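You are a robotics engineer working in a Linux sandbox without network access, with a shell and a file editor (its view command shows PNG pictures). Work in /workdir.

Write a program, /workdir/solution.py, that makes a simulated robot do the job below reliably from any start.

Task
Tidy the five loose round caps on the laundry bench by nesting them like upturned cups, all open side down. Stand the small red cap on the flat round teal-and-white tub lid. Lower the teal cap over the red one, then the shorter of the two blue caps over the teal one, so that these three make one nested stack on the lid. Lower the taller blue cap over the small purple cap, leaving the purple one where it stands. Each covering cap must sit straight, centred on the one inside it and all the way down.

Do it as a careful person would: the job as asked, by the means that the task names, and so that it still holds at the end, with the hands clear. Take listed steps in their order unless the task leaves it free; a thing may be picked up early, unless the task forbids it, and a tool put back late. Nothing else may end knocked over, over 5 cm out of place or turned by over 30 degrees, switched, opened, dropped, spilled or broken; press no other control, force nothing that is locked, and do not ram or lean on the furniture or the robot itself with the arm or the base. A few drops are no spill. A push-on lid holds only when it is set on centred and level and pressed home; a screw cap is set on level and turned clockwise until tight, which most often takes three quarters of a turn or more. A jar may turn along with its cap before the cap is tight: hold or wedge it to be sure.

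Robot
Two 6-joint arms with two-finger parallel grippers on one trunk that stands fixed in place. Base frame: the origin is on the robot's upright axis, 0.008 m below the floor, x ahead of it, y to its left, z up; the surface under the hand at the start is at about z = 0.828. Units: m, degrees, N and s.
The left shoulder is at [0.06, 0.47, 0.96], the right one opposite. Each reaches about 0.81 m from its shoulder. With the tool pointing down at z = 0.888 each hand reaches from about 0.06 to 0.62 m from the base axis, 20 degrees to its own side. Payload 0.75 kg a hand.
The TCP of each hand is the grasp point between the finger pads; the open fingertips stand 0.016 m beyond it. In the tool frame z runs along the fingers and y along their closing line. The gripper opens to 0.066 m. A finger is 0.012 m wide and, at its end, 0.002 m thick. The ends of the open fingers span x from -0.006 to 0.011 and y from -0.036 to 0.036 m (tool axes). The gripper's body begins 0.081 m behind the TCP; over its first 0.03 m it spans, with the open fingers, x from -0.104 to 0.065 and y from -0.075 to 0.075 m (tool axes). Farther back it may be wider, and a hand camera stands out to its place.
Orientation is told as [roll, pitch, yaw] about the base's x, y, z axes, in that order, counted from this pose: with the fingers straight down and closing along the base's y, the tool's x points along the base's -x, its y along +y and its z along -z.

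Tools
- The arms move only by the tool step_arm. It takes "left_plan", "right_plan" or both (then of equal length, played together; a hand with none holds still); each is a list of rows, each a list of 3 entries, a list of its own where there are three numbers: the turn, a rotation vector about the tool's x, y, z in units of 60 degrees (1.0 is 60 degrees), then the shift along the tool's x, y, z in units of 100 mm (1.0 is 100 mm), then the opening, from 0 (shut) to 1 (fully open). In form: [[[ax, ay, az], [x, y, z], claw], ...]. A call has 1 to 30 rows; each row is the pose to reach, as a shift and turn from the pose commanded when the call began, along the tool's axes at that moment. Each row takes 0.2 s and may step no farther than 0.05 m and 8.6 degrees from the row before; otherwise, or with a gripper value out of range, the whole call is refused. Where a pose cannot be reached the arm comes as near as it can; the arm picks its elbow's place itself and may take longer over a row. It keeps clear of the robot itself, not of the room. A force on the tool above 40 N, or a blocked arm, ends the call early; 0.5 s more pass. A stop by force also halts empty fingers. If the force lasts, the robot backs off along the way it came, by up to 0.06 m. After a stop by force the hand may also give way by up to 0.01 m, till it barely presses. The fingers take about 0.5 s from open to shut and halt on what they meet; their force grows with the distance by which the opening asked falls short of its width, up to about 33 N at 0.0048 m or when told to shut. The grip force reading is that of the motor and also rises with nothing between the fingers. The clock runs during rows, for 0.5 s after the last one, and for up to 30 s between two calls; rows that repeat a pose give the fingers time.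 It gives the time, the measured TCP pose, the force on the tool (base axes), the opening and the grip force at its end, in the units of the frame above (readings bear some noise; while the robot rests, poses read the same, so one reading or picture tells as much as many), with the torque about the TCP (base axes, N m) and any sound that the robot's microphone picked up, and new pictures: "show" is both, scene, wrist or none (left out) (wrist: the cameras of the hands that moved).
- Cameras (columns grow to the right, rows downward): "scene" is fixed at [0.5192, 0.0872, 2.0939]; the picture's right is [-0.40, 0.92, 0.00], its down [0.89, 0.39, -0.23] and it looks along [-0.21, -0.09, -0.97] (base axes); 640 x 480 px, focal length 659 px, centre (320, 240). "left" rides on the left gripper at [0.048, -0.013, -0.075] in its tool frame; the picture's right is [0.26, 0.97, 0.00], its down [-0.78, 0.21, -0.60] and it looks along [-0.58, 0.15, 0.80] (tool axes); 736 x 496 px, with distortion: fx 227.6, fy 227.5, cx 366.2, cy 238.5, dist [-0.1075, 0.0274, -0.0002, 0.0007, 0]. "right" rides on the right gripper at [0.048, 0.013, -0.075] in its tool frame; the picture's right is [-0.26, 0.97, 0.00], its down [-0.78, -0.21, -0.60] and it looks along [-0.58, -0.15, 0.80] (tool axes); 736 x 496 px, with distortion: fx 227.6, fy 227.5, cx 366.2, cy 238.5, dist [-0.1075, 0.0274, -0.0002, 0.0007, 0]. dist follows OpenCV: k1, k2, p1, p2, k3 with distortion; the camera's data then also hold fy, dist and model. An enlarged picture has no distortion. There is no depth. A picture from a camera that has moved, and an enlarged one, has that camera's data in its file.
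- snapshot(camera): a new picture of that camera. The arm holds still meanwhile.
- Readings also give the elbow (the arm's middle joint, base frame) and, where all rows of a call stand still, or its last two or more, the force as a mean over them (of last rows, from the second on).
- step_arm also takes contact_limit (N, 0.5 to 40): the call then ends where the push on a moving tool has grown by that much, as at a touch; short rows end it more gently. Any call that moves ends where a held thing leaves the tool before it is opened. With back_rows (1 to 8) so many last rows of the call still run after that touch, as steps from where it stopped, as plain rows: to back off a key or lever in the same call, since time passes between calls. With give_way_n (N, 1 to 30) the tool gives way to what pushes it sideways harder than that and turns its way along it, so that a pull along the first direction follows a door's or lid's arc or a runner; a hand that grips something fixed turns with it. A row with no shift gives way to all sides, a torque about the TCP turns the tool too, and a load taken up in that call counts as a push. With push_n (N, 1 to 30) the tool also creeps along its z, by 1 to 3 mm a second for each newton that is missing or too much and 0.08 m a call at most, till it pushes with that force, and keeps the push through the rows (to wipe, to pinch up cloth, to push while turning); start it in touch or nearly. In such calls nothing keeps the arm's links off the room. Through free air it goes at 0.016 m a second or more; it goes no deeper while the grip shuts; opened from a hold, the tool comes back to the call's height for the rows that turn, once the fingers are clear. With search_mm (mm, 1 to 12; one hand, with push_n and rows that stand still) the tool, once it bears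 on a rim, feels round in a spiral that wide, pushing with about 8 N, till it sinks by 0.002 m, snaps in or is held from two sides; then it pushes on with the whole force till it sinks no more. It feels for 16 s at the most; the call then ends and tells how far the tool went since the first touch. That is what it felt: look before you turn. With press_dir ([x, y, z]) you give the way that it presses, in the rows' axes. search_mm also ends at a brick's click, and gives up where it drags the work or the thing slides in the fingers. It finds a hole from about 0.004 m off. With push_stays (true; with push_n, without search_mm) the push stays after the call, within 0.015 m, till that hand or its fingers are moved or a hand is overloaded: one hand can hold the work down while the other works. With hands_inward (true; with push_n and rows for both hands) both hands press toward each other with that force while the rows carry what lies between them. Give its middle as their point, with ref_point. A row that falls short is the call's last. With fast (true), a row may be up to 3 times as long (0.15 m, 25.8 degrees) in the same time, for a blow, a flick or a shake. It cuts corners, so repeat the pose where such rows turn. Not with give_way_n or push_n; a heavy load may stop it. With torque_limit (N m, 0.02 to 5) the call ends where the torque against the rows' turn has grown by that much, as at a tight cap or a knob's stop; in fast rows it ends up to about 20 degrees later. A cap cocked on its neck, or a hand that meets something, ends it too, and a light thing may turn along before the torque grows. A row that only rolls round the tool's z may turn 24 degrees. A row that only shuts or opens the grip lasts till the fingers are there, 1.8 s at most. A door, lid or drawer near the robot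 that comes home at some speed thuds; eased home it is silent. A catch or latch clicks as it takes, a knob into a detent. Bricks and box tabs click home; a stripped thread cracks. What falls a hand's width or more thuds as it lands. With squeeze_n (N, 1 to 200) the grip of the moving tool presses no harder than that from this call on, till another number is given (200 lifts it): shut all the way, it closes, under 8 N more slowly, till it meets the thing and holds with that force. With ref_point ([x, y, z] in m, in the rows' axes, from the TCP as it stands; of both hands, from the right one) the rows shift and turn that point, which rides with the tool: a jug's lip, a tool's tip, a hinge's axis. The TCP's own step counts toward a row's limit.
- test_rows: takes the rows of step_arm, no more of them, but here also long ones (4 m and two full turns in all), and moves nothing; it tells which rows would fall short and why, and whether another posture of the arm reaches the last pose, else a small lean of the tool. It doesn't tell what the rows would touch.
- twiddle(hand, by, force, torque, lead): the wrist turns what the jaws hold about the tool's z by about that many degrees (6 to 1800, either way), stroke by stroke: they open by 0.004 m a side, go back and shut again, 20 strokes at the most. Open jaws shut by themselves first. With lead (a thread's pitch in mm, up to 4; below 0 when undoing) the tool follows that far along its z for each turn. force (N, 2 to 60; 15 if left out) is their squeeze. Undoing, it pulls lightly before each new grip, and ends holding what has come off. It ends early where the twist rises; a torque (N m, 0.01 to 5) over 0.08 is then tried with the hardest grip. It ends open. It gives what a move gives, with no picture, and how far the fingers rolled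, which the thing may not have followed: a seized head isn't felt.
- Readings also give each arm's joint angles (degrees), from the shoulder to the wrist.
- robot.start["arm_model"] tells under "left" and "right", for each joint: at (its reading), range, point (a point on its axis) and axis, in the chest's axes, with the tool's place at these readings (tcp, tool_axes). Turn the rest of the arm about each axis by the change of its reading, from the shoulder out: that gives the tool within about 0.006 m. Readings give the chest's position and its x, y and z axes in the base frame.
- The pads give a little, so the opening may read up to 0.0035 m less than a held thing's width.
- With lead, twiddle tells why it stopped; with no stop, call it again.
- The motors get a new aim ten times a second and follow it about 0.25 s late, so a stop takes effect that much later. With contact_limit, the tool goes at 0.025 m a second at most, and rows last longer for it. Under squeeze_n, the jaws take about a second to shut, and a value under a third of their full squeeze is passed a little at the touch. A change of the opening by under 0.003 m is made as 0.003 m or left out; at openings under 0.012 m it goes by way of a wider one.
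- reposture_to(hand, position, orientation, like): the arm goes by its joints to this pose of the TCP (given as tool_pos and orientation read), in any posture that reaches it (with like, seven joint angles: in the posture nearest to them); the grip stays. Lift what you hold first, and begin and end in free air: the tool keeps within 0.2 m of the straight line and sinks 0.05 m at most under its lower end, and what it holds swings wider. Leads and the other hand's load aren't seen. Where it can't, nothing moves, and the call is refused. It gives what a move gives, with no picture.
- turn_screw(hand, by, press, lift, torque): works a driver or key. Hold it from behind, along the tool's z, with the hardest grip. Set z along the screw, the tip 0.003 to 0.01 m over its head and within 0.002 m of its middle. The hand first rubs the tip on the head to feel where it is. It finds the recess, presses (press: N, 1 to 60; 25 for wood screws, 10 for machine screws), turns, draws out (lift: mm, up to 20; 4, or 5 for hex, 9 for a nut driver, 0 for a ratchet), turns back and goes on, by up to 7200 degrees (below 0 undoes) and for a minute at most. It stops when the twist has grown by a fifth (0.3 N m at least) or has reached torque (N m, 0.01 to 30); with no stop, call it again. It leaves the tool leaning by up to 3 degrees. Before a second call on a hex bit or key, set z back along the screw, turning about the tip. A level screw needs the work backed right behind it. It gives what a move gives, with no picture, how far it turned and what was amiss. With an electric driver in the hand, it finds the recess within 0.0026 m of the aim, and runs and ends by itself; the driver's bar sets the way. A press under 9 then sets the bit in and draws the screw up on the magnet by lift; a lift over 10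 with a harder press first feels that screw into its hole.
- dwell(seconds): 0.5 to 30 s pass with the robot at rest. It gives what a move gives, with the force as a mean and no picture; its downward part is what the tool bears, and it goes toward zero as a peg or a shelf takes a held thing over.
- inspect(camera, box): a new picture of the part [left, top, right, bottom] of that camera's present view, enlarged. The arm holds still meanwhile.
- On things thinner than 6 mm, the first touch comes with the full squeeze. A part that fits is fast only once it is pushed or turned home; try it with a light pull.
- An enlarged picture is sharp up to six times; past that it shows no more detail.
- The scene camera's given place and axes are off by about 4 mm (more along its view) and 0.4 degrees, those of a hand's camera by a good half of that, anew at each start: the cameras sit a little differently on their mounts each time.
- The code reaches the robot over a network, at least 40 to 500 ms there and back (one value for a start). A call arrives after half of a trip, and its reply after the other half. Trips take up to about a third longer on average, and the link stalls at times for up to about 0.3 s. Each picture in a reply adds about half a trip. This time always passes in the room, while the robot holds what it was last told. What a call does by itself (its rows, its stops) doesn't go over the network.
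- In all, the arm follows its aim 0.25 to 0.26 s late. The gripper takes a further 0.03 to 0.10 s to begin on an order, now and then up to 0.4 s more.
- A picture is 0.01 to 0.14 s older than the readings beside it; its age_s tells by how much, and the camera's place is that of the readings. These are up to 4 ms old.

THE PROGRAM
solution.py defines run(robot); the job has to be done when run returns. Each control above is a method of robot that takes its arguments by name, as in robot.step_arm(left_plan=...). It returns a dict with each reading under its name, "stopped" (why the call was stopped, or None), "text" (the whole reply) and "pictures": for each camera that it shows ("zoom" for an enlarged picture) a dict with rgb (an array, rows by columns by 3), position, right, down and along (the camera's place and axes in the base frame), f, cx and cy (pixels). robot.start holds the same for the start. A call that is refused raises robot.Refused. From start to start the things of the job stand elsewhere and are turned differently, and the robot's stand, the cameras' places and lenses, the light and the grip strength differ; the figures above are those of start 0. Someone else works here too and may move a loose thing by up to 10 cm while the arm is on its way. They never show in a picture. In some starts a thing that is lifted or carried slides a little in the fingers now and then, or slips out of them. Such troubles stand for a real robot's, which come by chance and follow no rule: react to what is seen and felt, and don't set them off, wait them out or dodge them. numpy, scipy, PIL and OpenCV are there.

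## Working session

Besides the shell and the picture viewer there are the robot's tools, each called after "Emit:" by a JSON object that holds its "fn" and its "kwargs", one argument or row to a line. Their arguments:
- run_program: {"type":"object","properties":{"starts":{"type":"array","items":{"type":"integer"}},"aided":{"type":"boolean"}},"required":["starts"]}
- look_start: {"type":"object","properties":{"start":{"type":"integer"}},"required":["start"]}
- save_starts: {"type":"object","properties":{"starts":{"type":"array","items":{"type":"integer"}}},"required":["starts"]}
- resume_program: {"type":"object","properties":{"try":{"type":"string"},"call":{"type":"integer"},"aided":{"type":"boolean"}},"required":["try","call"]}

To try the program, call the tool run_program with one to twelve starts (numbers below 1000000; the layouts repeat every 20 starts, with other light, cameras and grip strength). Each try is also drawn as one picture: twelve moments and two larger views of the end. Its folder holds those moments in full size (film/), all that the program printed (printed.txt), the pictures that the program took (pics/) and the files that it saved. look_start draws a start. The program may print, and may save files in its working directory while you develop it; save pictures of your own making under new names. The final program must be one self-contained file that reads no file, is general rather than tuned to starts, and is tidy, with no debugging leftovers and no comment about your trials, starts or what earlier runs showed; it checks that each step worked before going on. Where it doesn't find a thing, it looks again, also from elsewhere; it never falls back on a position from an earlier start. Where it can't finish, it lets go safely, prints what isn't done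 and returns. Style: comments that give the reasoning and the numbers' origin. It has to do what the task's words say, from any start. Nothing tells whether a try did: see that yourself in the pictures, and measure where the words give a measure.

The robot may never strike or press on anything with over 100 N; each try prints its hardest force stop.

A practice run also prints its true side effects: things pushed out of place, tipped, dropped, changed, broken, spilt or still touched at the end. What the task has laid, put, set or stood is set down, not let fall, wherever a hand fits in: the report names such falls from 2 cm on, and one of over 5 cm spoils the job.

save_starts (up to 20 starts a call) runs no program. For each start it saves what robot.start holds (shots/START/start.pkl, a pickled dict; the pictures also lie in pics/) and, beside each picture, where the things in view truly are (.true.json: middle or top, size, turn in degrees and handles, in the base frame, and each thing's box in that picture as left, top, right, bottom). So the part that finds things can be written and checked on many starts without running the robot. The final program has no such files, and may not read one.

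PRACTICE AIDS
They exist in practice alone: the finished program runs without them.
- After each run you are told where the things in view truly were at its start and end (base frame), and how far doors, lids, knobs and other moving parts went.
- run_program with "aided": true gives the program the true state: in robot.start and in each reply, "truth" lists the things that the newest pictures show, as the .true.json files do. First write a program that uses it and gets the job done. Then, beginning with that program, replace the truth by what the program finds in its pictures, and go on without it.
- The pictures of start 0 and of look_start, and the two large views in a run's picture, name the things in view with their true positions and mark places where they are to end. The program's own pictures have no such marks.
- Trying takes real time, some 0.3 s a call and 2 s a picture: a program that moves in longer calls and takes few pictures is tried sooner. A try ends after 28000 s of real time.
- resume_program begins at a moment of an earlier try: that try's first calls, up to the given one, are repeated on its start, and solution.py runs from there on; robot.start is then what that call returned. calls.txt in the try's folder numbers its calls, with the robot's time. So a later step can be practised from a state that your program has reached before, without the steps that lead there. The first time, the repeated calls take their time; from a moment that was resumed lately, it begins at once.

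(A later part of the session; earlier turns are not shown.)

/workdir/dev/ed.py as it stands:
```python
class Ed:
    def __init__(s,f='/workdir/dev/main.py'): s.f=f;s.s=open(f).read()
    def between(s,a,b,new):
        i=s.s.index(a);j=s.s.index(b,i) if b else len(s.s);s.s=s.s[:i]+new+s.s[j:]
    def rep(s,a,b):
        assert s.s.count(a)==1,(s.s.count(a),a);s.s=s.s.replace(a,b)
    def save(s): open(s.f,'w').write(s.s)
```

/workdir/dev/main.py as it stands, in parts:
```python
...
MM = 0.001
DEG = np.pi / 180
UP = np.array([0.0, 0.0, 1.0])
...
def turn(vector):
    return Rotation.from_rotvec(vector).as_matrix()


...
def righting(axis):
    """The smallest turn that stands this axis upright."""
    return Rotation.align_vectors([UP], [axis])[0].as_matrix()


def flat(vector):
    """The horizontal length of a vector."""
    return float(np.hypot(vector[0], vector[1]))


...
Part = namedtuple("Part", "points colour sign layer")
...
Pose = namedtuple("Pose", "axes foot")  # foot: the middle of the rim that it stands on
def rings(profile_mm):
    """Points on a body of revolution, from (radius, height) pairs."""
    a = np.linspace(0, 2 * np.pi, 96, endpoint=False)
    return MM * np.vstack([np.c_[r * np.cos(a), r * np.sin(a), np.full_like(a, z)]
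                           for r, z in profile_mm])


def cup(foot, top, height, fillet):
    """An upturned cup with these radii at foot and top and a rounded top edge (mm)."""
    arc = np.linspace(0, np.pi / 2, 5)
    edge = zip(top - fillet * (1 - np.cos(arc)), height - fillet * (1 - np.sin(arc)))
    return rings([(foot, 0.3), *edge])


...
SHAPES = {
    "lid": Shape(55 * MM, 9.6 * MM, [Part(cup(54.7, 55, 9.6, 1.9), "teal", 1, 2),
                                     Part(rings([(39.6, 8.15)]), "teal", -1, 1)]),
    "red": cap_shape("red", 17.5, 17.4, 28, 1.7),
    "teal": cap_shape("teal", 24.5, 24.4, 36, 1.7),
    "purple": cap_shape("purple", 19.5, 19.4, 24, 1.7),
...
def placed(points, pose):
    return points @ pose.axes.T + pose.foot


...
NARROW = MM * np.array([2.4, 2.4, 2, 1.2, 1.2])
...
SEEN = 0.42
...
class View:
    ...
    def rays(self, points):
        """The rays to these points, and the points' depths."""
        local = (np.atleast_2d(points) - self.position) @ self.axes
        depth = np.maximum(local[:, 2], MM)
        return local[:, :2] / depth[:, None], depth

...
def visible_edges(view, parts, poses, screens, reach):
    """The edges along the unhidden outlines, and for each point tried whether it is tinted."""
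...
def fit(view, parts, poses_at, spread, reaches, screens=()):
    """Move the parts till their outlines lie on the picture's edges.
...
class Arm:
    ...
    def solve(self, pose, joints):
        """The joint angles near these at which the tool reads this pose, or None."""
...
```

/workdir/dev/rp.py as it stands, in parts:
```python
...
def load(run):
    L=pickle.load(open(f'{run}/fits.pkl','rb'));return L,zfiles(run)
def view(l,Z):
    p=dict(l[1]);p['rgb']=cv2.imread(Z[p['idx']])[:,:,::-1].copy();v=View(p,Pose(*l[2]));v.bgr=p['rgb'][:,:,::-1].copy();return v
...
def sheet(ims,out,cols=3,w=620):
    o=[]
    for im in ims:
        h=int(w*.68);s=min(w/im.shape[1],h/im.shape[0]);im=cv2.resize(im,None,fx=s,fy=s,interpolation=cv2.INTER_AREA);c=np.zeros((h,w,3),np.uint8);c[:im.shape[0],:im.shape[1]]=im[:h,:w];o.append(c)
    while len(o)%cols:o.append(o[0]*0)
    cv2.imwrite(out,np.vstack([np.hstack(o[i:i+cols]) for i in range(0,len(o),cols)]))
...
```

```bash
cd /workdir && for r in runs/009_start{3,4,5,7,8,9}; do echo $r; grep -B12 'SURVEY' $r/dbg.txt | grep -E 'blue|SURVEY' | grep -v watch | grep -v PLAN | awk '/SURVEY/{print s; s=""; next} {s=s" "$2":"substr($4,1,1)$6"="$NF}' | head -8; done; cat dev/t_scene.py; cat dev/cal2.py
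```

```text
runs/009_start3
 4:sz6=0.88 5:tz6=0.37 6:sz7=0.47 7:tz7=0.82
 35:sz21=0.88 36:tz21=0.39 37:sz22=0.49 38:tz22=0.83
 102:sz44=0.87 103:tz44=0.37 104:sz45=0.47 105:tz45=0.85
 157:sz64=0.81 158:tz64=0.65 159:sz65=0.47 160:tz65=0.84
 179:tz74=0.62 185:sz79=0.82 186:tz79=0.64 187:sz80=0.45 188:tz80=0.87
 201:tz87=0.71 207:sz92=0.82 208:tz92=0.65 209:sz93=0.47 210:tz93=0.83
 231:tz103=0.72 232:tz103=0.72 237:sz107=0.82 238:tz107=0.64 239:sz108=0.44 240:tz108=0.73
runs/009_start4
 4:sz6=0.66 5:tz6=0.47 6:sz7=0.38 7:tz7=0.86
 32:sz20=0.66 33:tz20=0.48 34:sz21=0.38 35:tz21=0.86
 78:sz37=0.66 79:tz37=0.46 80:sz38=0.38 81:tz38=0.87
 130:sz57=0.71 131:tz57=0.36 132:sz58=0.38 133:tz58=0.87
 152:tz67=0.63 158:sz72=0.70 159:tz72=0.36 160:sz73=0.37 161:tz73=0.86
 188:tz85=0.69 189:tz85=0.67 194:sz89=0.71 195:tz89=0.36 196:sz90=0.42 197:tz90=0.78
 227:tz103=0.70 228:tz103=0.63 233:sz107=0.70 234:tz107=0.37 235:sz108=0.43 236:tz108=0.79
 255:tz117=0.68 261:sz122=0.72 262:tz122=0.36 263:sz123=0.27 264:tz123=0.80
runs/009_start5
 4:sz6=0.85 5:tz6=0.51 6:sz7=0.65 7:tz7=0.67
 32:sz20=0.86 33:tz20=0.50 34:sz21=0.63 35:tz21=0.69
 71:sz36=0.86 72:tz36=0.51 73:sz37=0.64 74:tz37=0.71
 130:sz57=0.64 131:tz57=0.71 132:sz58=0.71 133:tz58=0.49
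 172:tz74=0.68 173:tz74=0.69 178:sz78=0.71 179:tz78=0.49 180:sz79=0.58 181:tz79=0.85
 211:tz92=0.64 212:tz92=0.63 217:sz96=0.71 218:tz96=0.50 219:sz97=0.61 220:tz97=0.85
 250:tz110=0.66 251:tz110=0.66 256:sz114=0.71 257:tz114=0.49 258:sz115=0.61 259:tz115=0.84
 292:tz129=0.64 293:tz129=0.63 298:sz133=0.70 299:tz133=0.49 300:sz134=0.66 301:tz134=0.85
runs/009_start7
 4:sz6=0.90 5:tz6=0.46 6:sz7=0.39 7:tz7=0.87
 32:sz20=0.90 33:tz20=0.46 34:sz21=0.38 35:tz21=0.87
 79:sz38=0.89 80:tz38=0.46 81:sz39=0.40 82:tz39=0.88
 122:sz55=0.79 123:tz55=0.64 124:sz56=0.39 125:tz56=0.88
 155:tz69=0.74 156:tz69=0.61 161:sz73=0.79 162:tz73=0.64 163:sz74=0.39 164:tz74=0.83
 188:tz85=0.75 189:tz85=0.72 194:sz89=0.79 195:tz89=0.64 196:sz90=0.39 197:tz90=0.83
 216:tz99=0.73 222:sz104=0.79 223:tz104=0.64 224:sz105=0.38 225:tz105=0.74
 252:tz117=0.74 253:tz117=0.74 258:sz121=0.79 259:tz121=0.64 260:sz122=0.40 261:tz122=0.82
runs/009_start8
 4:sz6=0.89 5:tz6=0.60 6:sz7=0.44 7:tz7=0.72
 38:sz22=0.90 39:tz22=0.60 40:sz23=0.44 41:tz23=0.68
 77:sz38=0.89 78:tz38=0.59 79:sz39=0.44 80:tz39=0.68
 120:sz55=0.74 121:tz55=0.75 122:sz56=0.44 123:tz56=0.72
 137:sz63=0.33 142:sz68=0.71 143:tz68=0.74 144:sz69=0.48 145:tz69=0.71
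 167:sz78=0.33 172:sz83=0.72 173:tz83=0.76 174:sz84=0.45 175:tz84=0.68
 187:tz89=9.6] 191:sz93=0.45 192:tz93=0.68 193:sz94=0.73 194:tz94=0.49
 235:sz109=0.45 236:tz109=0.68 237:sz110=0.73 238:tz110=0.50
runs/009_start9
 4:sz6=0.74 5:tz6=0.46 6:sz7=0.45 7:tz7=0.82
 32:sz20=0.72 33:tz20=0.45 34:sz21=0.45 35:tz21=0.81
 71:sz36=0.71 72:tz36=0.45 73:sz37=0.45 74:tz37=0.81
 126:sz56=0.87 127:tz56=0.39 128:sz57=0.44 129:tz57=0.82
 150:tz67=0.78 151:tz67=0.74 156:sz71=0.87 157:tz71=0.40 158:sz72=0.41 159:tz72=0.85
import sys;sys.path.insert(0,'dev')
from rp import *
for s in range(3,9):
    T,O=pickle.load(open(f'runs/007_start{s}/z.pkl','rb'));sc=View(O['scene']);b=T['lid']['foot_top_z'][0];o=[]
    for n in SHAPES:
        tk=[];r=[]
        for k in range(3 if 'blue' in n else 2):
            f,c=match(sc,SHAPES[n],np.r_[.4,0,b],.45,taken=tk);tk.append(f);r.append('%.2f/%.0f'%(c,flat(f-T[n]['centre'])*1e3))
        v=View(O[n]);f,c=match(v,SHAPES[n],np.r_[T[n]['centre'][:2],b],.03)
        if n=='lid':p,q=fit_thing(v,n,Pose(LEVEL,f),[.03]*3,1e-4,WIDE);r.append('dz%.0f'%((p.foot[2]-b)*1e3));b=p.foot[2]
        else:p,q=fit_thing(v,n,Pose(LEVEL,f),[.01,.01,1e-5],1e-4,NARROW)
        o.append(n[:3]+' '+' '.join(r)+' q%.2f d%.1f'%(q,flat(p.foot-f)*1e3))
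    print(s,' | '.join(o))
import sys;sys.path.insert(0,'dev')
from rp import *
from scipy.optimize import least_squares
COL={'short blue':'blue','tall blue':'blue','lid':'teal'}
def parts(n,p):
    c=COL.get(n,n)
    if n=='lid':return [Part(cup(p[0],p[2],p[1],p[3]),c,1,2),Part(rings([(p[4],p[5])]),c,-1,1)]
    if n=='tall blue':return [Part(cup(p[0],p[3],p[1],p[4]),c,1,0)]
    return [Part(cup(p[2],p[3],p[1],p[4]),c,1,0),Part(rings([(p[0],0.3),(p[0],p[5])]),c,1,0)]
P={'red':[17.5,28,17.3,17.3,2,1.5],'teal':[24.5,36,24.3,24.3,2,1.5],'short blue':[28.5,40,28.3,28.3,2,1.5],'tall blue':[28,52,28,27.2,4,1.0],'purple':[19.5,24,19.3,19.3,2,1.5],'lid':[55,9.6,55,1.2,39.7,8.3]}
def joint(n,V,free):
    p=np.array(P[n],float)
    for reach in (2,1.2,.8,.8):
        E=[]
        for w in V:
            v,pose,sc=w;ps=parts(n,p)
            def at(x):return [Pose(pose.axes@turn([x[3],x[4],0]),pose.foot+x[:3])]*len(ps)
            x,q=fit(v,ps,at,[.01]*3+[.05]*2,np.array([reach])*MM,sc);w[1]=at(x)[0]
            E.append(visible_edges(v,ps,at(x),sc,reach*MM)[0])
        def one(k,pp,x):
            v,pose,sc=V[k];ps=parts(n,pp);po=Pose(pose.axes@turn([x[3]*DEG,x[4]*DEG,0]),pose.foot+x[:3]*MM);o=[]
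            for i,pts,nr,fd in E[k]:
                ry,d=v.rays(placed(ps[i].points,po));s=(ry@nr.T).max(0);o.append((s-(fd*nr).sum(1))*v.rays(placed(pts,po))[1]/MM)
            return np.concatenate(o),po
        def res(z):
            pp=p.copy();pp[free]=z[:len(free)]
            return np.concatenate([one(k,pp,z[len(free)+5*k:][:5])[0] for k in range(len(V))])
        r=least_squares(res,np.r_[p[free],np.zeros(5*len(V))+1e-3],loss='cauchy',f_scale=.15,jac='3-point',max_nfev=15)
        p[free]=r.x[:len(free)]
        for k in range(len(V)):V[k][1]=one(k,p,r.x[len(free)+5*k:][:5])[1]
    print(n,free,p,'mad',np.median(abs(r.fun)).round(3),np.percentile(abs(r.fun),80).round(3));return p
if __name__=='__main__':
    L,Z=load('runs/006_start0')
    for n,ids,frees in (('red',[8,9,11,12],[[2,3,4],[1,2,3,4]]),('teal',[95,96,98,99],[[2,3,4],[1,2,3,4]]),('short blue',[235,236,237,238],[[2,3,4],[1,2,3,4]]),('lid',[25,29,33,101,104,240,243],[[2,3,4,5],[1,2,3,4,5]])):
        for free in frees:
            V=[[view(L[i],Z),Pose(*L[i][4][0]),L[i][3][5] if len(L[i][3])>5 else []] for i in ids]
            joint(n,V,free)
            print('  ',[((w[1].foot-Pose(*L[i][4][0]).foot)*1e3).round(1).tolist() for w,i in zip(V,ids)],[(w[1].axes[:2,2]/DEG).round(1).tolist() for w in V])
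```

```bash
cd /workdir && python dev/bench.py 009 2>&1 | grep tall; grep -A32 'PLAN tall' runs/009_start7/dbg.txt | cut -c1-230 | head -40; python - <<'E'
import json,glob
f=glob.glob('shots/0/pics/*scene*.true.json')[0];print([ (t['size'],t.get('foot_top_z')) for t in (lambda j:j if isinstance(j,list) else j.get('things',j))(json.load(open(f))) if t['name']=='lid'])
E
```

```text
009_start3 tall blue  6 along,side,tilt,tilt,true,q,q [ 2.84 -0.19 -0.44  0.03  0.67  0.7   0.96] sd [0.6  0.41 0.53 0.29] minq [0.69 0.93]
009_start4 tall blue  39 along,side,tilt,tilt,true,q,q [ 2.29  0.21 -0.35 -0.02  1.31  0.7   0.95] sd [0.92 0.44 1.91 0.75] minq [0.62 0.64]
009_start5 tall blue  27 along,side,tilt,tilt,true,q,q [ 1.66  0.04 -0.83  0.1   1.7   0.76  0.96] sd [0.4  0.31 1.04 0.28] minq [0.65 0.83]
009_start7 tall blue  32 along,side,tilt,tilt,true,q,q [ 1.65  0.29 -0.91  0.26  1.69  0.73  0.9 ] sd [1.11 0.49 1.77 0.73] minq [0.63 0.74]
009_start8 tall blue  9 along,side,tilt,tilt,true,q,q [ 1.21 -0.56 -0.58  0.03  1.33  0.71  0.95] sd [0.6  0.4  1.71 0.48] minq [0.63 0.75]
009_start9 tall blue  2 along,side,tilt,tilt,true,q,q [ 0.26 -0.08 -1.37  0.84  0.5   0.77  0.95] sd [0.19 0.17 0.44 0.22] minq [0.71 0.9 ]
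PLAN tall blue ('right', 30)
     fit 126 thing tall blue z57 d [ 1.1  0.7 -0.6] tilt [-0.4  0.3] q 0.78 
     fit 127 thing tall blue z57 d [ 0.2  0.3 -0.6] tilt [-0.3  0.3] q 0.78 
  watch c167 t241 tall blue shift [ 0.6 -9.2 -5. ] bend [-1.4 -2.7  0.8] pinch [  1.3   0.3 102.5] [ 372. -156.  849.] 0
     fit 128 thing tall blue z58 d [-0.1  0.8  0. ] tilt [-0.4 -0.4] q 0.88 
     fit 129 thing tall blue z58 d [ 0.3 -0.1  0. ] tilt [-0.4 -0.4] q 0.88 
  watch c170 t246 tall blue shift [ 0.4 -9.9 -5. ] bend [-1.4 -2.1  0.8] pinch [ 0.7 -0.1 75.5] [ 372. -156.  849.] 0
     fit 130 thing tall blue z59 d [-0.   0.4 -0.2] tilt [-0.1 -0.1] q 0.93 
  watch c173 t250 tall blue shift [ 0.2 -9.6 -5.2] bend [-1.4 -2.   0.8] pinch [ 0.   0.4 66.7] [ 372. -156.  849.] 0
     fit 131 thing tall blue z60 d [0.2 0.2 0.2] tilt [-0.1 -0. ] q 0.93 
  watch c175 t252 tall blue shift [ 0.4 -9.4 -5. ] bend [-1.5 -1.9  0.8] pinch [ 0.4  0.1 47.6] [ 372. -156.  849.] 0
     fit 132 thing tall blue z61 d [ 0.3 -0.1  0.7] tilt [-0.1 -0. ] q 0.89 
  watch c177 t254 tall blue shift [ 0.5 -9.5 -4.3] bend [-1.5 -1.8  0.8] pinch [ 0.3  0.1 35. ] [ 372. -156.  849.] 0
  GRIP c178 (0.0,) 0.0547 [ 45.5  13.  119.9  -5.9  19.    5.6]
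     fit 133 thing tall blue z62 d [ 0.5  1.3 -1.1] tilt [-2.8 -1.3] q 0.69 
     fit 134 thing tall blue z62 d [ 0.5  1.3 -1.1] tilt [-2.8 -1.3] q 0.70 
     fit 135 thing purple z62 d [7.  9.5 1. ] tilt [0.  0.1] q 0.74 
     fit 136 thing purple z62 d [-0.1 -2.3  1. ] tilt [0.  0.1] q 0.74 
  watch c183 t265 purple shift [  0.4 -11.6  -3.3] bend [-1.6 -1.9  0.9] err [ 1.5  3.5 33.2] hold [18.7 -0.5 37.1] [-26.4   1.5] op 54.7 [345. -35. 883.] 0 [346. -37. 835.] 0
     fit 137 thing tall blue z63 d [-0.   0.1 -0.1] tilt [-0. -0.] q 0.78 
     fit 138 thing tall blue z63 d [ 0.3  0.7 -0.2] tilt [2.4 0.7] q 0.75 
     fit 139 thing purple z63 d [-0.2  0.3  0. ] tilt [ 0. -0.] q 1.00 
  watch c185 t267 purple shift [  0.2 -11.3  -3.3] bend [-1.6 -1.9  0.9] err [ 0.5 -0.2 29. ] hold [18.7 -0.4 37.1] [-26.4   1.4] op 54.7 [345. -38. 879.] 3 [346. -37. 835.] 0
     fit 140 thing tall blue z64 d [0. 0. 0.] tilt [-0.1 -0.3] q 0.74 
     fit 141 thing tall blue z64 d [ 0.4  0.7 -0.1] tilt [2.2 0.3] q 0.73 
     fit 142 thing purple z64 d [-0.4  0.1 -0. ] tilt [-0.  0.] q 0.80 
  watch c187 t269 purple shift [ -0.2 -11.2  -3.3] bend [-1.6 -1.9  0.9] err [ 0.5  0.  17.2] hold [18.7 -0.4 37.1] [-26.4   1.4] op 54.7 [345. -38. 867.] 3 [346. -37. 835.] 0
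     fit 143 thing tall blue z65 d [-0.1 -0.1  0. ] tilt [-0.1  0.2] q 0.65 
     fit 144 thing tall blue z65 d [-0.1  0.  -0. ] tilt [ 0.6 -1. ] q 0.50 
     fit 145 thing purple z65 d [0. 0. 0.] tilt [0. 0.] q 0.00 
  watch c189 t271 purple shift [ -0.2 -11.2  -3.3] bend [-1.6 -1.9  0.9] err [-0.2 -0.5  5.5] hold [18.8 -0.4 37. ] [-26.6   1.4] op 54.7 [345. -38. 856.] 3 [346. -37. 835.] 0
     fit 146 thing tall blue z66 d [-0.   0.1 -0. ] tilt [-0.  -0.1] q 0.64 
     fit 147 thing tall blue z66 d [-0.   0.4 -0.1] tilt [ 0.7 -0.4] q 0.60 
--
PLAN tall blue ('right', 30)
     fit 165 thing tall blue z75 d [ 1.2  1.4 -1.1] tilt [0.4 0.4] q 0.77 
     fit 166 thing tall blue z75 d [ 1.   0.  -1.1] tilt [0.4 0.4] q 0.76 
  watch c219 t314 tall blue shift [  1.5 -10.5  -4.4] bend [-1.5 -2.4  0.8] pinch [ -2.    0.4 102.2] [343. -39. 849.] 0
     fit 167 thing tall blue z76 d [-0.1  0.3  0.2] tilt [-0.  -0.4] q 0.71 
     fit 168 thing tall blue z76 d [-0.1  0.3  0.2] tilt [-0.  -0.4] q 0.71 
[([0.036, 0.036, 0.028], [0.828, 0.856]), ([0.112, 0.112, 0.01], [0.828, 0.838]), ([0.05, 0.05, 0.036], [0.828, 0.864]), ([0.058, 0.058, 0.04], [0.828, 0.868]), ([0.057, 0.057, 0.052], [0.828, 0.88]), ([0.04, 0.04, 0.024], [0.828, 0.852])]
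```

```bash
cd /workdir && python - <<'E'
import sys;sys.path.insert(0,'dev')
from rp import *
L,Z=load('runs/009_start7');ims=[]
for i in (132,133,137,140):
    l=L[i];v=view(l,Z);im=np.uint8(np.clip((v.bgr/255.)**0.7*255,0,255));ims.append(im)
sheet(ims,'pics/a.png',2,900)
E
```

```text
(no output)
```

View /workdir/pics/a.png

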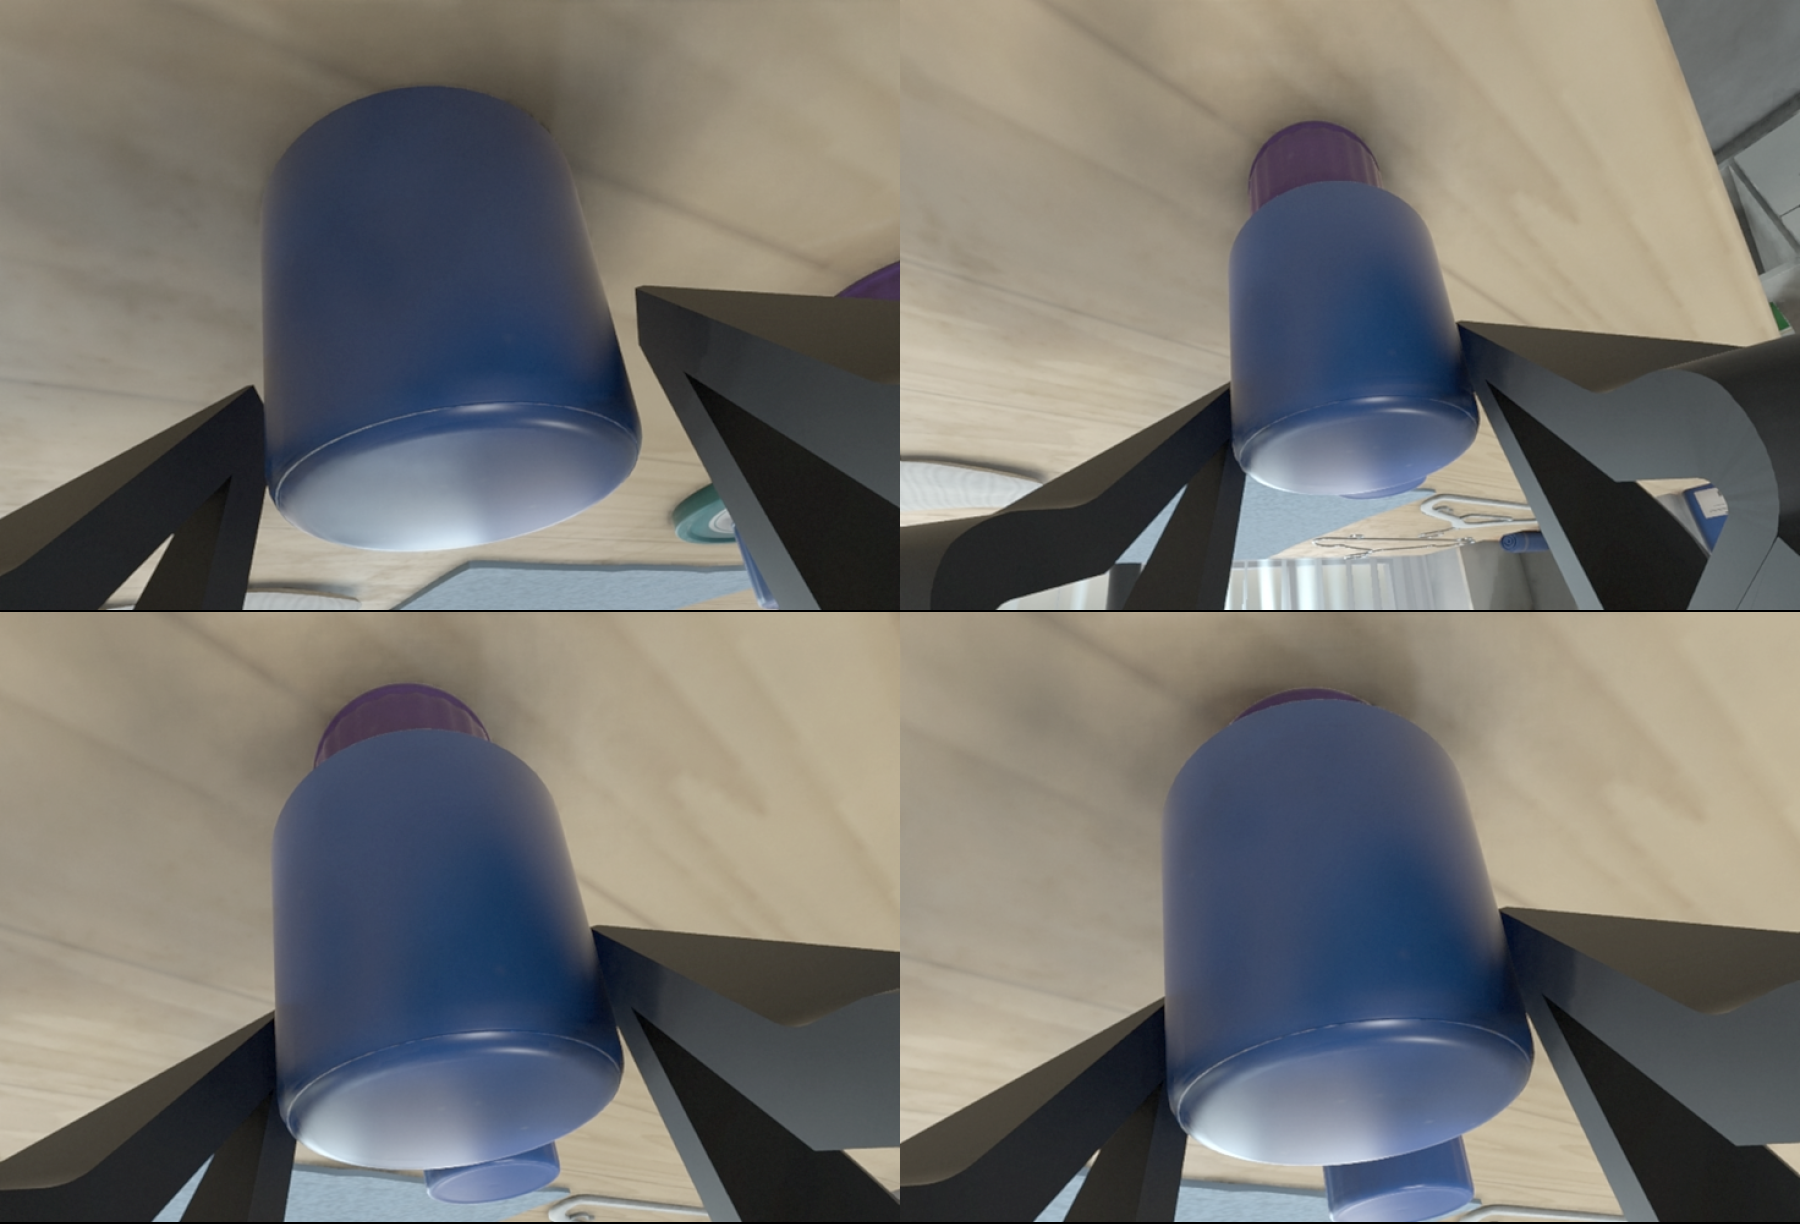

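```bash
cd /workdir && cat > dev/cal6.py <<'E'
import sys;sys.path.insert(0,'dev')
from rp import *
def parts(n,p):
    if n=='tall blue':
        foot,top,h,fv,fh,mid=p;arc=np.linspace(0,np.pi/2,9)
        return [Part(rings([(foot,0.3),((foot+top)/2+mid,(h-fv)/2),*zip(top-fh*(1-np.cos(arc)),h-fv*(1-np.sin(arc)))]),'blue',1,0)]
    c='blue' if 'blue' in n else n
    return [Part(cup(p[2],p[3],p[1],p[4]),c,1,0),Part(rings([(p[0],0.3),(p[0],p[5])]),c,1,0)]
def joint(n,p,V,free,reaches=(2,1.4,1,.8,.8)):
    p=np.array(p,float)
    for reach in reaches:
        E=[visible_edges(v,parts(n,p),[pose]*len(parts(n,p)),sc,reach*MM)[0] for v,pose,sc in V]
        def one(k,ps,x):
            v,pose,sc=V[k];po=Pose(pose.axes@turn([x[3]*DEG,x[4]*DEG,0]),pose.foot+x[:3]*MM);o=[]
            for i,pts,nr,fd in E[k]:
                ry,d=v.rays(placed(ps[i].points,po));s=(ry@nr.T).max(0);o.append((s-(fd*nr).sum(1))*v.rays(placed(pts,po))[1]/MM)
            return np.concatenate(o),po
        for it in range(3):
            ps=parts(n,p);pd=[parts(n,p+0.02*np.eye(len(p))[f]) for f in free];nf=len(free);N=nf+5*len(V);A=np.eye(N)*1e-3;b=np.zeros(N);R=[]
            for k in range(len(V)):
                r=one(k,ps,np.zeros(5))[0];J=np.stack([(one(k,q,np.zeros(5))[0]-r)/0.02 for q in pd]+[(one(k,ps,d)[0]-r)/.01 for d in .01*np.eye(5)],1)
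                w=1/(1+(r/(reach/4))**2);ix=np.r_[:nf,nf+5*k:nf+5*k+5];A[np.ix_(ix,ix)]+=(J.T*w)@J;b[ix]+=(J.T*w)@r;R.append(r)
            z=-np.linalg.solve(A,b);p[free]+=z[:nf]
            for k in range(len(V)):V[k][1]=one(k,ps,z[nf+5*k:][:5])[1]
    R=np.concatenate(R);print(n,free,p,'abs pct',np.percentile(abs(R),[50,70,80,90]).round(3));return p
def views(n,runs,ctx,each=4,q=.6):
    V=[]
    for run in runs:
        L,Z=load(run);c={}
        for l in L:
            if l[0]=='thing' and l[3][0]==n and l[6]==ctx and l[4][1]>q:c[l[1]['idx']]=l
        c=list(c.values())
        for l in c[:each]:V.append([view(l,Z),Pose(*l[4][0]),l[3][5] if len(l[3])>5 else []])
    return V
if __name__=='__main__':
    runs=sorted(glob.glob('runs/009*'));n='tall blue'
    S=views(n,runs,'watch',5);H=views(n,runs,'watch_held',2)
    for V in (S,H,S+H):
        for free in ([1,2,3,4],[1,3,4]):
            W=[list(w) for w in V];p=joint(n,[28,27.3,52,4.1,4.1,0],W,free)
            o=[]
            for w,w0 in zip(W,V):
                u=(w[1].foot-w[0].position)*[1,1,0];u/=np.linalg.norm(u);o.append(w[1].axes[:,2]@u/DEG)
            print(np.round(o,1))
E
python dev/cal6.py
```

```text
tall blue [1, 2, 3, 4] [28.   26.85 49.79  2.26  0.87  0.  ] abs pct [0.07 0.14 0.23 0.44]
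[-1.6  0.1 -0.1  0.1 -0.4 -1.2 -1.2 -1.1 -1.6 -1.6 -1.1 -1.8 -1.7 -1.3 -1.5 -1.4 -1.4 -1.3 -1.7 -2.8 -1.7 -1.4 -1.5 -1.3 -1.2 -1.1 -1.1 -1.5 -1.7 -1.9]
tall blue [1, 3, 4] [28.   26.94 52.    3.6   9.22  0.  ] abs pct [0.09 0.15 0.23 0.42]
[-1.4  0.7  0.7  1.3 -0.1 -0.8 -0.8 -0.7 -1.2 -1.2 -0.6 -1.  -1.2 -0.8 -0.5 -1.  -0.9 -0.9 -1.1 -1.9 -1.5 -0.9 -1.  -0.9 -0.6 -0.6 -0.8 -0.9 -1.1 -0.7]
tall blue [1, 2, 3, 4] [28.   25.48 64.34 10.2  -0.51  0.  ] abs pct [0.27 0.48 0.66 0.88]
[-3.  -3.  -4.5 -3.5 -5.4 -2.3 -3.6  0.2 -4.3 -3.9 -3.9 -2.2]
tall blue [1, 3, 4] [28.   26.33 52.    4.58  0.61  0.  ] abs pct [0.1  0.18 0.27 0.48]
[-2.5 -2.6 -5.4 -3.5 -5.5 -3.6 -3.7 -0.8 -3.9 -3.5 -4.2 -2.8]
tall blue [1, 2, 3, 4] [28.   26.77 51.    1.98  2.58  0.  ] abs pct [0.12 0.24 0.38 0.61]
[-2.1 -0.5 -0.4 -1.6 -1.3 -1.8 -1.8 -1.4 -2.  -2.9 -1.5 -2.4 -1.8 -3.1 -1.6 -1.7 -1.9 -2.  -3.1 -2.5 -2.4 -2.  -2.  -1.5 -2.1 -1.6 -1.6 -1.9 -1.8 -1.1 -1.6 -3.7 -5.2 -1.7 -6.2 -3.2 -4.  -1.1 -2.8
 -2.9 -3.5 -2.8]
tall blue [1, 3, 4] [28.   26.57 52.    2.4  10.77  0.  ] abs pct [0.12 0.24 0.38 0.6 ]
[-2.6 -1.2 -1.1 -2.3 -1.  -2.1 -2.4 -2.3 -2.4 -3.6 -2.1 -3.  -2.4 -3.9 -2.2 -2.4 -2.6 -2.6 -4.  -2.5 -2.4 -2.4 -2.3 -2.4 -3.  -2.  -2.2 -2.5 -2.1 -1.1 -2.9 -4.3 -3.4 -4.1 -6.2 -3.8 -4.4 -1.3 -3.2
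 -3.1 -3.9 -3.1]
```

```bash
cd /workdir && cat > dev/cal7.py <<'E'
import sys;sys.path.insert(0,'dev')
from rp import *
for n in sys.argv[1:]:
 for run in sorted(glob.glob('runs/009*')):
  L,Z=load(run)
  for ctx in ('watch','watch_held'):
    c={}
    for l in L:
        if l[0]=='thing' and l[3][0]==n and l[6]==ctx and l[4][1]>.5:c[l[1]['idx']]=l
    O=[]
    for l in list(c.values())[2:5]:
        v=view(l,Z);pose=Pose(*l[4][0]);sc=l[3][5] if len(l[3])>5 else []
        # tool y in world: camera right is +-0.26 x + .97 y
        best=None
        for sgn in (1,-1):
            y=v.axes@np.array([.97,.21*sgn,.15*sgn])
            if best is None or abs(y[2])<abs(best[2]):best=y
        y=pose.axes.T@best;y[2]=0;y/=np.linalg.norm(y);x=np.cross(y,UP)
        def at(z):return [Pose(pose.axes@turn([z[3],z[4],0])@(np.eye(3)+z[5]*np.outer(y,y)+z[6]*np.outer(x,x)),pose.foot+z[:3])]
        z,q=fit(v,SHAPES[n].parts,at,[.005]*3+[.08]*2+[.05,.05],np.r_[NARROW,NARROW[2:]],sc)
        O.append([l[4][1],q,z[5]*100,z[6]*100])
    print(n,run[9:],ctx,np.mean(O,0),np.std(O,0)[2:])
E
python dev/cal7.py 'tall blue' 'short blue' teal
```

```text
tall blue start3 watch [ 0.83  0.79 -0.26  1.06] [3.34 0.03]
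tall blue start3 watch_held [ 0.66  0.5   0.06 -2.71] [2.92 2.18]
tall blue start4 watch [ 0.92  0.75 -4.15  6.49] [5.48 3.14]
tall blue start4 watch_held [0.66 0.45 1.33 0.81] [4.32 1.59]
tall blue start5 watch [ 0.94  0.59 -9.13  6.54] [1.21 0.1 ]
tall blue start5 watch_held [ 0.65  0.55 -1.65  1.68] [2.53 1.56]
tall blue start7 watch [ 0.92  0.71 -2.47  3.49] [7.45 3.26]
tall blue start7 watch_held [ 0.61  0.53 -2.62  2.61] [1.63 0.64]
tall blue start8 watch [ 0.88  0.54 -7.17  5.06] [4.46 1.03]
tall blue start8 watch_held [ 0.72  0.39  3.11 -0.9 ] [1.59 1.29]
tall blue start9 watch [ 0.97  0.96 -0.29  2.04] [3.28 3.07]
tall blue start9 watch_held [ 0.76  0.66  7.53 -5.16] [0.25 2.33]
short blue start3 watch [ 0.8   0.61 -0.51 -3.03] [6.19 3.62]
short blue start3 watch_held [ 0.82  0.73 -1.22  2.35] [2.76 2.28]
short blue start4 watch [ 0.9   0.69  3.95 -1.35] [4.09 3.99]
short blue start4 watch_held [ 0.84  0.49 -1.08  1.32] [1.85 3.6 ]
short blue start5 watch [ 0.87  0.4   7.9  -5.13] [0.45 1.02]
short blue start5 watch_held [0.79 0.76 0.42 3.18] [2.22 4.29]
short blue start7 watch [ 0.97  0.67  8.77 -8.54] [1.17 2.78]
short blue start7 watch_held [ 0.84  0.86 -0.86  2.86] [1.37 2.68]
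short blue start8 watch [ 0.88  0.51  7.02 -4.29] [2.53 2.32]
short blue start8 watch_held [ 0.83  0.75 -1.08  4.32] [1.72 1.3 ]
short blue start9 watch [ 0.78  0.64 -3.37 -1.24] [3.89 6.14]
short blue start9 watch_held [ 0.91  0.84 -2.48  6.36] [0.87 3.12]
teal start3 watch [ 0.88  0.86 -6.81  6.4 ] [3.32 3.79]
teal start3 watch_held [ 0.82  0.57  1.18 -0.86] [3.9  4.45]
teal start4 watch [ 0.83  0.57  6.74 -8.38] [2.35 1.34]
teal start4 watch_held [ 0.8   0.64 -2.8   2.97] [1.39 1.21]
teal start5 watch [ 0.79  0.56  1.33 -0.83] [3.58 4.7 ]
teal start5 watch_held [ 0.8   0.59 -0.26 -0.52] [2.03 1.91]
teal start7 watch [ 0.96  0.95  1.77 -1.41] [7.85 4.88]
teal start7 watch_held [ 0.84  0.76 -0.6   1.71] [2.64 2.34]
teal start8 watch [ 0.89  0.56 -1.55 -2.79] [1.62 2.05]
teal start8 watch_held [ 0.88  0.73 -0.48 -0.07] [3.89 3.71]
teal start9 watch [ 0.92  0.93  2.84 -4.56] [4.38 2.73]
teal start9 watch_held [ 0.82  0.45  1.2  -1.8 ] [1.56 1.4 ]
```

```bash
cd /workdir && python - <<'E'
import sys;sys.path.insert(0,'dev')
from ed import Ed
e=Ed();e.rep("""            edges.append((i, (points[good] - pose.foot) @ pose.axes, normals[good], found[good]))
""","""            own = (points[good] - pose.foot) @ np.linalg.inv(pose.axes).T
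            edges.append((i, own, normals[good], found[good]))
""");e.save()
E
python dev/cal7.py 'tall blue' 'short blue' teal
```

```text
tall blue start3 watch [0.83 0.87 1.21 1.03] [0.29 0.35]
tall blue start3 watch_held [ 0.66  0.89 -3.87 -1.83] [0.36 0.48]
tall blue start4 watch [0.92 0.91 1.72 2.05] [1.24 2.53]
tall blue start4 watch_held [ 0.66  0.86 -2.62  1.13] [0.15 0.49]
tall blue start5 watch [ 0.94  0.9   0.26 -1.01] [0.52 0.86]
tall blue start5 watch_held [ 0.65  0.79 -2.57 -0.6 ] [0.51 0.82]
tall blue start7 watch [ 0.92  0.93 -1.11 -2.35] [0.42 0.69]
tall blue start7 watch_held [ 0.61  0.92 -3.71 -1.72] [0.52 0.99]
tall blue start8 watch [0.88 0.85 0.85 0.5 ] [0.72 1.34]
tall blue start8 watch_held [ 0.72  0.88 -4.33 -3.26] [0.43 0.48]
tall blue start9 watch [ 0.97  0.97 -0.91 -1.85] [0.22 0.52]
tall blue start9 watch_held [ 0.76  0.92 -1.42  1.06] [0.04 0.11]
short blue start3 watch [0.8  0.82 1.86 2.89] [0.22 0.71]
short blue start3 watch_held [0.82 0.85 0.99 0.52] [0.57 0.36]
short blue start4 watch [ 0.9   0.92 -0.37 -0.57] [0.4  1.02]
short blue start4 watch_held [0.84 0.85 0.93 2.08] [1.49 0.11]
short blue start5 watch [ 0.87  0.86 -0.24  0.12] [0.45 1.1 ]
short blue start5 watch_held [0.79 0.84 2.53 3.11] [0.47 0.18]
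short blue start7 watch [0.97 0.97 0.22 0.89] [0.4  0.74]
short blue start7 watch_held [0.84 0.86 1.67 1.33] [0.66 1.  ]
short blue start8 watch [0.88 0.89 0.77 2.46] [0.06 0.59]
short blue start8 watch_held [ 0.83  0.87  1.35 -0.12] [0.21 0.35]
short blue start9 watch [ 0.78  0.8  -2.36 -2.1 ] [3.11 2.32]
short blue start9 watch_held [0.91 0.9  0.64 0.2 ] [0.74 0.78]
teal start3 watch [ 0.88  0.89 -0.71 -0.77] [0.35 0.12]
teal start3 watch_held [0.82 0.84 2.58 2.24] [0.35 0.58]
teal start4 watch [ 0.83  0.86 -0.57  0.17] [0.81 0.54]
teal start4 watch_held [0.8  0.83 2.9  3.11] [0.34 0.32]
teal start5 watch [ 0.79  0.77 -0.48 -0.04] [0.7  0.38]
teal start5 watch_held [0.8  0.8  3.07 3.79] [0.39 0.57]
teal start7 watch [ 0.96  0.95 -0.45  0.12] [0.74 0.28]
teal start7 watch_held [0.84 0.85 1.83 1.21] [0.77 1.63]
teal start8 watch [ 0.89  0.9  -0.05  0.02] [0.12 0.27]
teal start8 watch_held [0.88 0.87 1.95 1.63] [0.95 1.86]
teal start9 watch [ 0.92  0.95 -1.96 -1.33] [0.63 0.37]
teal start9 watch_held [0.82 0.82 3.19 3.42] [0.23 0.53]
```

```bash
cd /workdir && cat > dev/bench2.py <<'E'
import sys;sys.path.insert(0,'dev')
from rp import *
from collections import defaultdict
want=sys.argv[1]
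def tooly(v):
    c=[v.axes@np.array([.97,.21*s,.15*s]) for s in (1,-1)];return min(c,key=lambda y:abs(y[2]))
def held(v,n,pose,k):
    y=pose.axes.T@tooly(v);y[2]=0;y/=np.linalg.norm(y);x=np.cross(y,UP)
    def at(z,s=1):return [Pose(pose.axes@turn([z[3],z[4],0])@(np.eye(3)+s*z[5]*(np.outer(y,y)-k*np.outer(x,x))),pose.foot+z[:3])]
    z,q=fit(v,SHAPES[n].parts,at,[.005]*3+[.08]*2+[.02],np.r_[NARROW,NARROW[2:]]);return at(z,0)[0],q,z[5]
for run in sorted(sum([glob.glob('runs/'+a+'*') for a in sys.argv[2:]],[])):
    L,Z=load(run);G=defaultdict(list);R=defaultdict(list)
    for l in L:G[l[1]['idx']].append(l)
    for idx,g in G.items():
        H=[l for l in g if l[6]=='watch_held'];B=[l for l in g if l[6]=='watch']
        if not H or not B or H[0][3][0]!=want or len(R[0])>=8:continue
        v=view(H[0],Z);cap=want;T=H[0][5]
        l=max(B,key=lambda l:l[4][-1]) if B[-1][0]!='stack' else B[-1];base=l[3][0];b=Pose(*l[4][0]);bf=placed(l[4][1],b) if l[0]=='stack' else b.foot
        if l[4][-1]<SEEN:continue
        for k in (0,.5,1):
            a,qa,sq=held(v,cap,Pose(*H[0][3][1]),k)
            d=(a.foot-bf)@righting(b.axes[:,2]).T;e=d-(np.array(T[cap]['centre'])-T[base]['centre'])*[1,1,0]
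            t=a.axes[:,2]-b.axes[:,2];e=e+t*SHAPES[cap].height/2
            ez=d[2]-(T[cap]['centre'][2]-SHAPES[cap].height/2-T[base]['foot_top_z'][0])
            u=(a.foot-v.position)*[1,1,0];u/=np.linalg.norm(u)
            R[k].append([e@u*1e3,np.cross(u,e)[2]*1e3,ez*1e3,t@u/DEG,np.cross(u,t)[2]/DEG,T[cap]['tilt'],abs(flat(t)/DEG-T[cap]['tilt']),qa,sq*100])
    for c,o in R.items():print(run[5:],c,len(o),'along,side,z,tilt,tilt,true,tilterr,q,sq',np.mean(o,0),'sd',np.std(o,0)[:3])
E
python dev/bench2.py 'tall blue' 009
```

```text
009_start3 0 6 along,side,z,tilt,tilt,true,tilterr,q,sq [ 1.19 -0.13 -1.86 -0.35  0.06  0.67  0.65  0.87 -2.86] sd [0.62 0.4  0.44]
009_start3 0.5 6 along,side,z,tilt,tilt,true,tilterr,q,sq [ 1.64 -0.11 -2.16 -0.31  0.05  0.67  0.63  0.87 -2.29] sd [0.6  0.4  0.42]
009_start3 1 6 along,side,z,tilt,tilt,true,tilterr,q,sq [ 1.95 -0.09 -2.36 -0.27  0.03  0.67  0.61  0.88 -1.92] sd [0.6 0.4 0.4]
009_start4 0 8 along,side,z,tilt,tilt,true,tilterr,q,sq [ 0.68  0.17 -1.58 -0.41 -0.07  0.88  0.66  0.86 -3.12] sd [0.25 0.3  0.41]
009_start4 0.5 8 along,side,z,tilt,tilt,true,tilterr,q,sq [ 1.19  0.19 -1.9  -0.37 -0.09  0.88  0.65  0.86 -2.55] sd [0.26 0.3  0.41]
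009_start4 1 8 along,side,z,tilt,tilt,true,tilterr,q,sq [ 1.54  0.2  -2.12 -0.34 -0.1   0.88  0.63  0.86 -2.14] sd [0.26 0.3  0.41]
009_start5 0 8 along,side,z,tilt,tilt,true,tilterr,q,sq [ 0.54 -0.15 -0.38  0.08 -0.38  1.12  0.7   0.83 -2.91] sd [1.63 0.34 2.61]
009_start5 0.5 8 along,side,z,tilt,tilt,true,tilterr,q,sq [ 1.03 -0.13 -0.66  0.11 -0.38  1.12  0.68  0.82 -2.42] sd [1.25 0.36 2.41]
009_start5 1 8 along,side,z,tilt,tilt,true,tilterr,q,sq [ 1.38 -0.12 -0.85  0.15 -0.4   1.12  0.67  0.83 -2.08] sd [0.99 0.36 2.28]
009_start7 0 8 along,side,z,tilt,tilt,true,tilterr,q,sq [ 1.5  -0.36 -0.72  0.53 -0.47  1.12  0.53  0.94 -2.85] sd [0.32 0.4  0.45]
009_start7 0.5 8 along,side,z,tilt,tilt,true,tilterr,q,sq [ 1.96 -0.34 -0.92  0.61 -0.48  1.12  0.45  0.94 -2.39] sd [0.32 0.4  0.45]
009_start7 1 8 along,side,z,tilt,tilt,true,tilterr,q,sq [ 2.3  -0.33 -1.07  0.66 -0.48  1.12  0.42  0.94 -2.05] sd [0.32 0.4  0.45]
009_start8 0 8 along,side,z,tilt,tilt,true,tilterr,q,sq [ 0.04 -0.6  -1.64 -0.32 -0.49  1.25  0.98  0.9  -2.75] sd [0.57 0.34 0.45]
009_start8 0.5 8 along,side,z,tilt,tilt,true,tilterr,q,sq [ 0.5  -0.59 -1.92 -0.26 -0.5   1.25  0.96  0.9  -2.22] sd [0.59 0.34 0.45]
009_start8 1 8 along,side,z,tilt,tilt,true,tilterr,q,sq [ 0.81 -0.58 -2.1  -0.22 -0.5   1.25  0.93  0.89 -1.87] sd [0.62 0.34 0.45]
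009_start9 0 2 along,side,z,tilt,tilt,true,tilterr,q,sq [-0.1  -0.23 -1.   -0.41  0.07  0.5   0.91  0.9  -1.98] sd [0.25 0.33 0.1 ]
009_start9 0.5 2 along,side,z,tilt,tilt,true,tilterr,q,sq [ 0.21 -0.22 -1.15 -0.38  0.07  0.5   0.87  0.9  -1.63] sd [0.24 0.33 0.11]
009_start9 1 2 along,side,z,tilt,tilt,true,tilterr,q,sq [ 0.45 -0.21 -1.25 -0.31  0.05  0.5   0.81  0.9  -1.38] sd [0.22 0.33 0.11]
```

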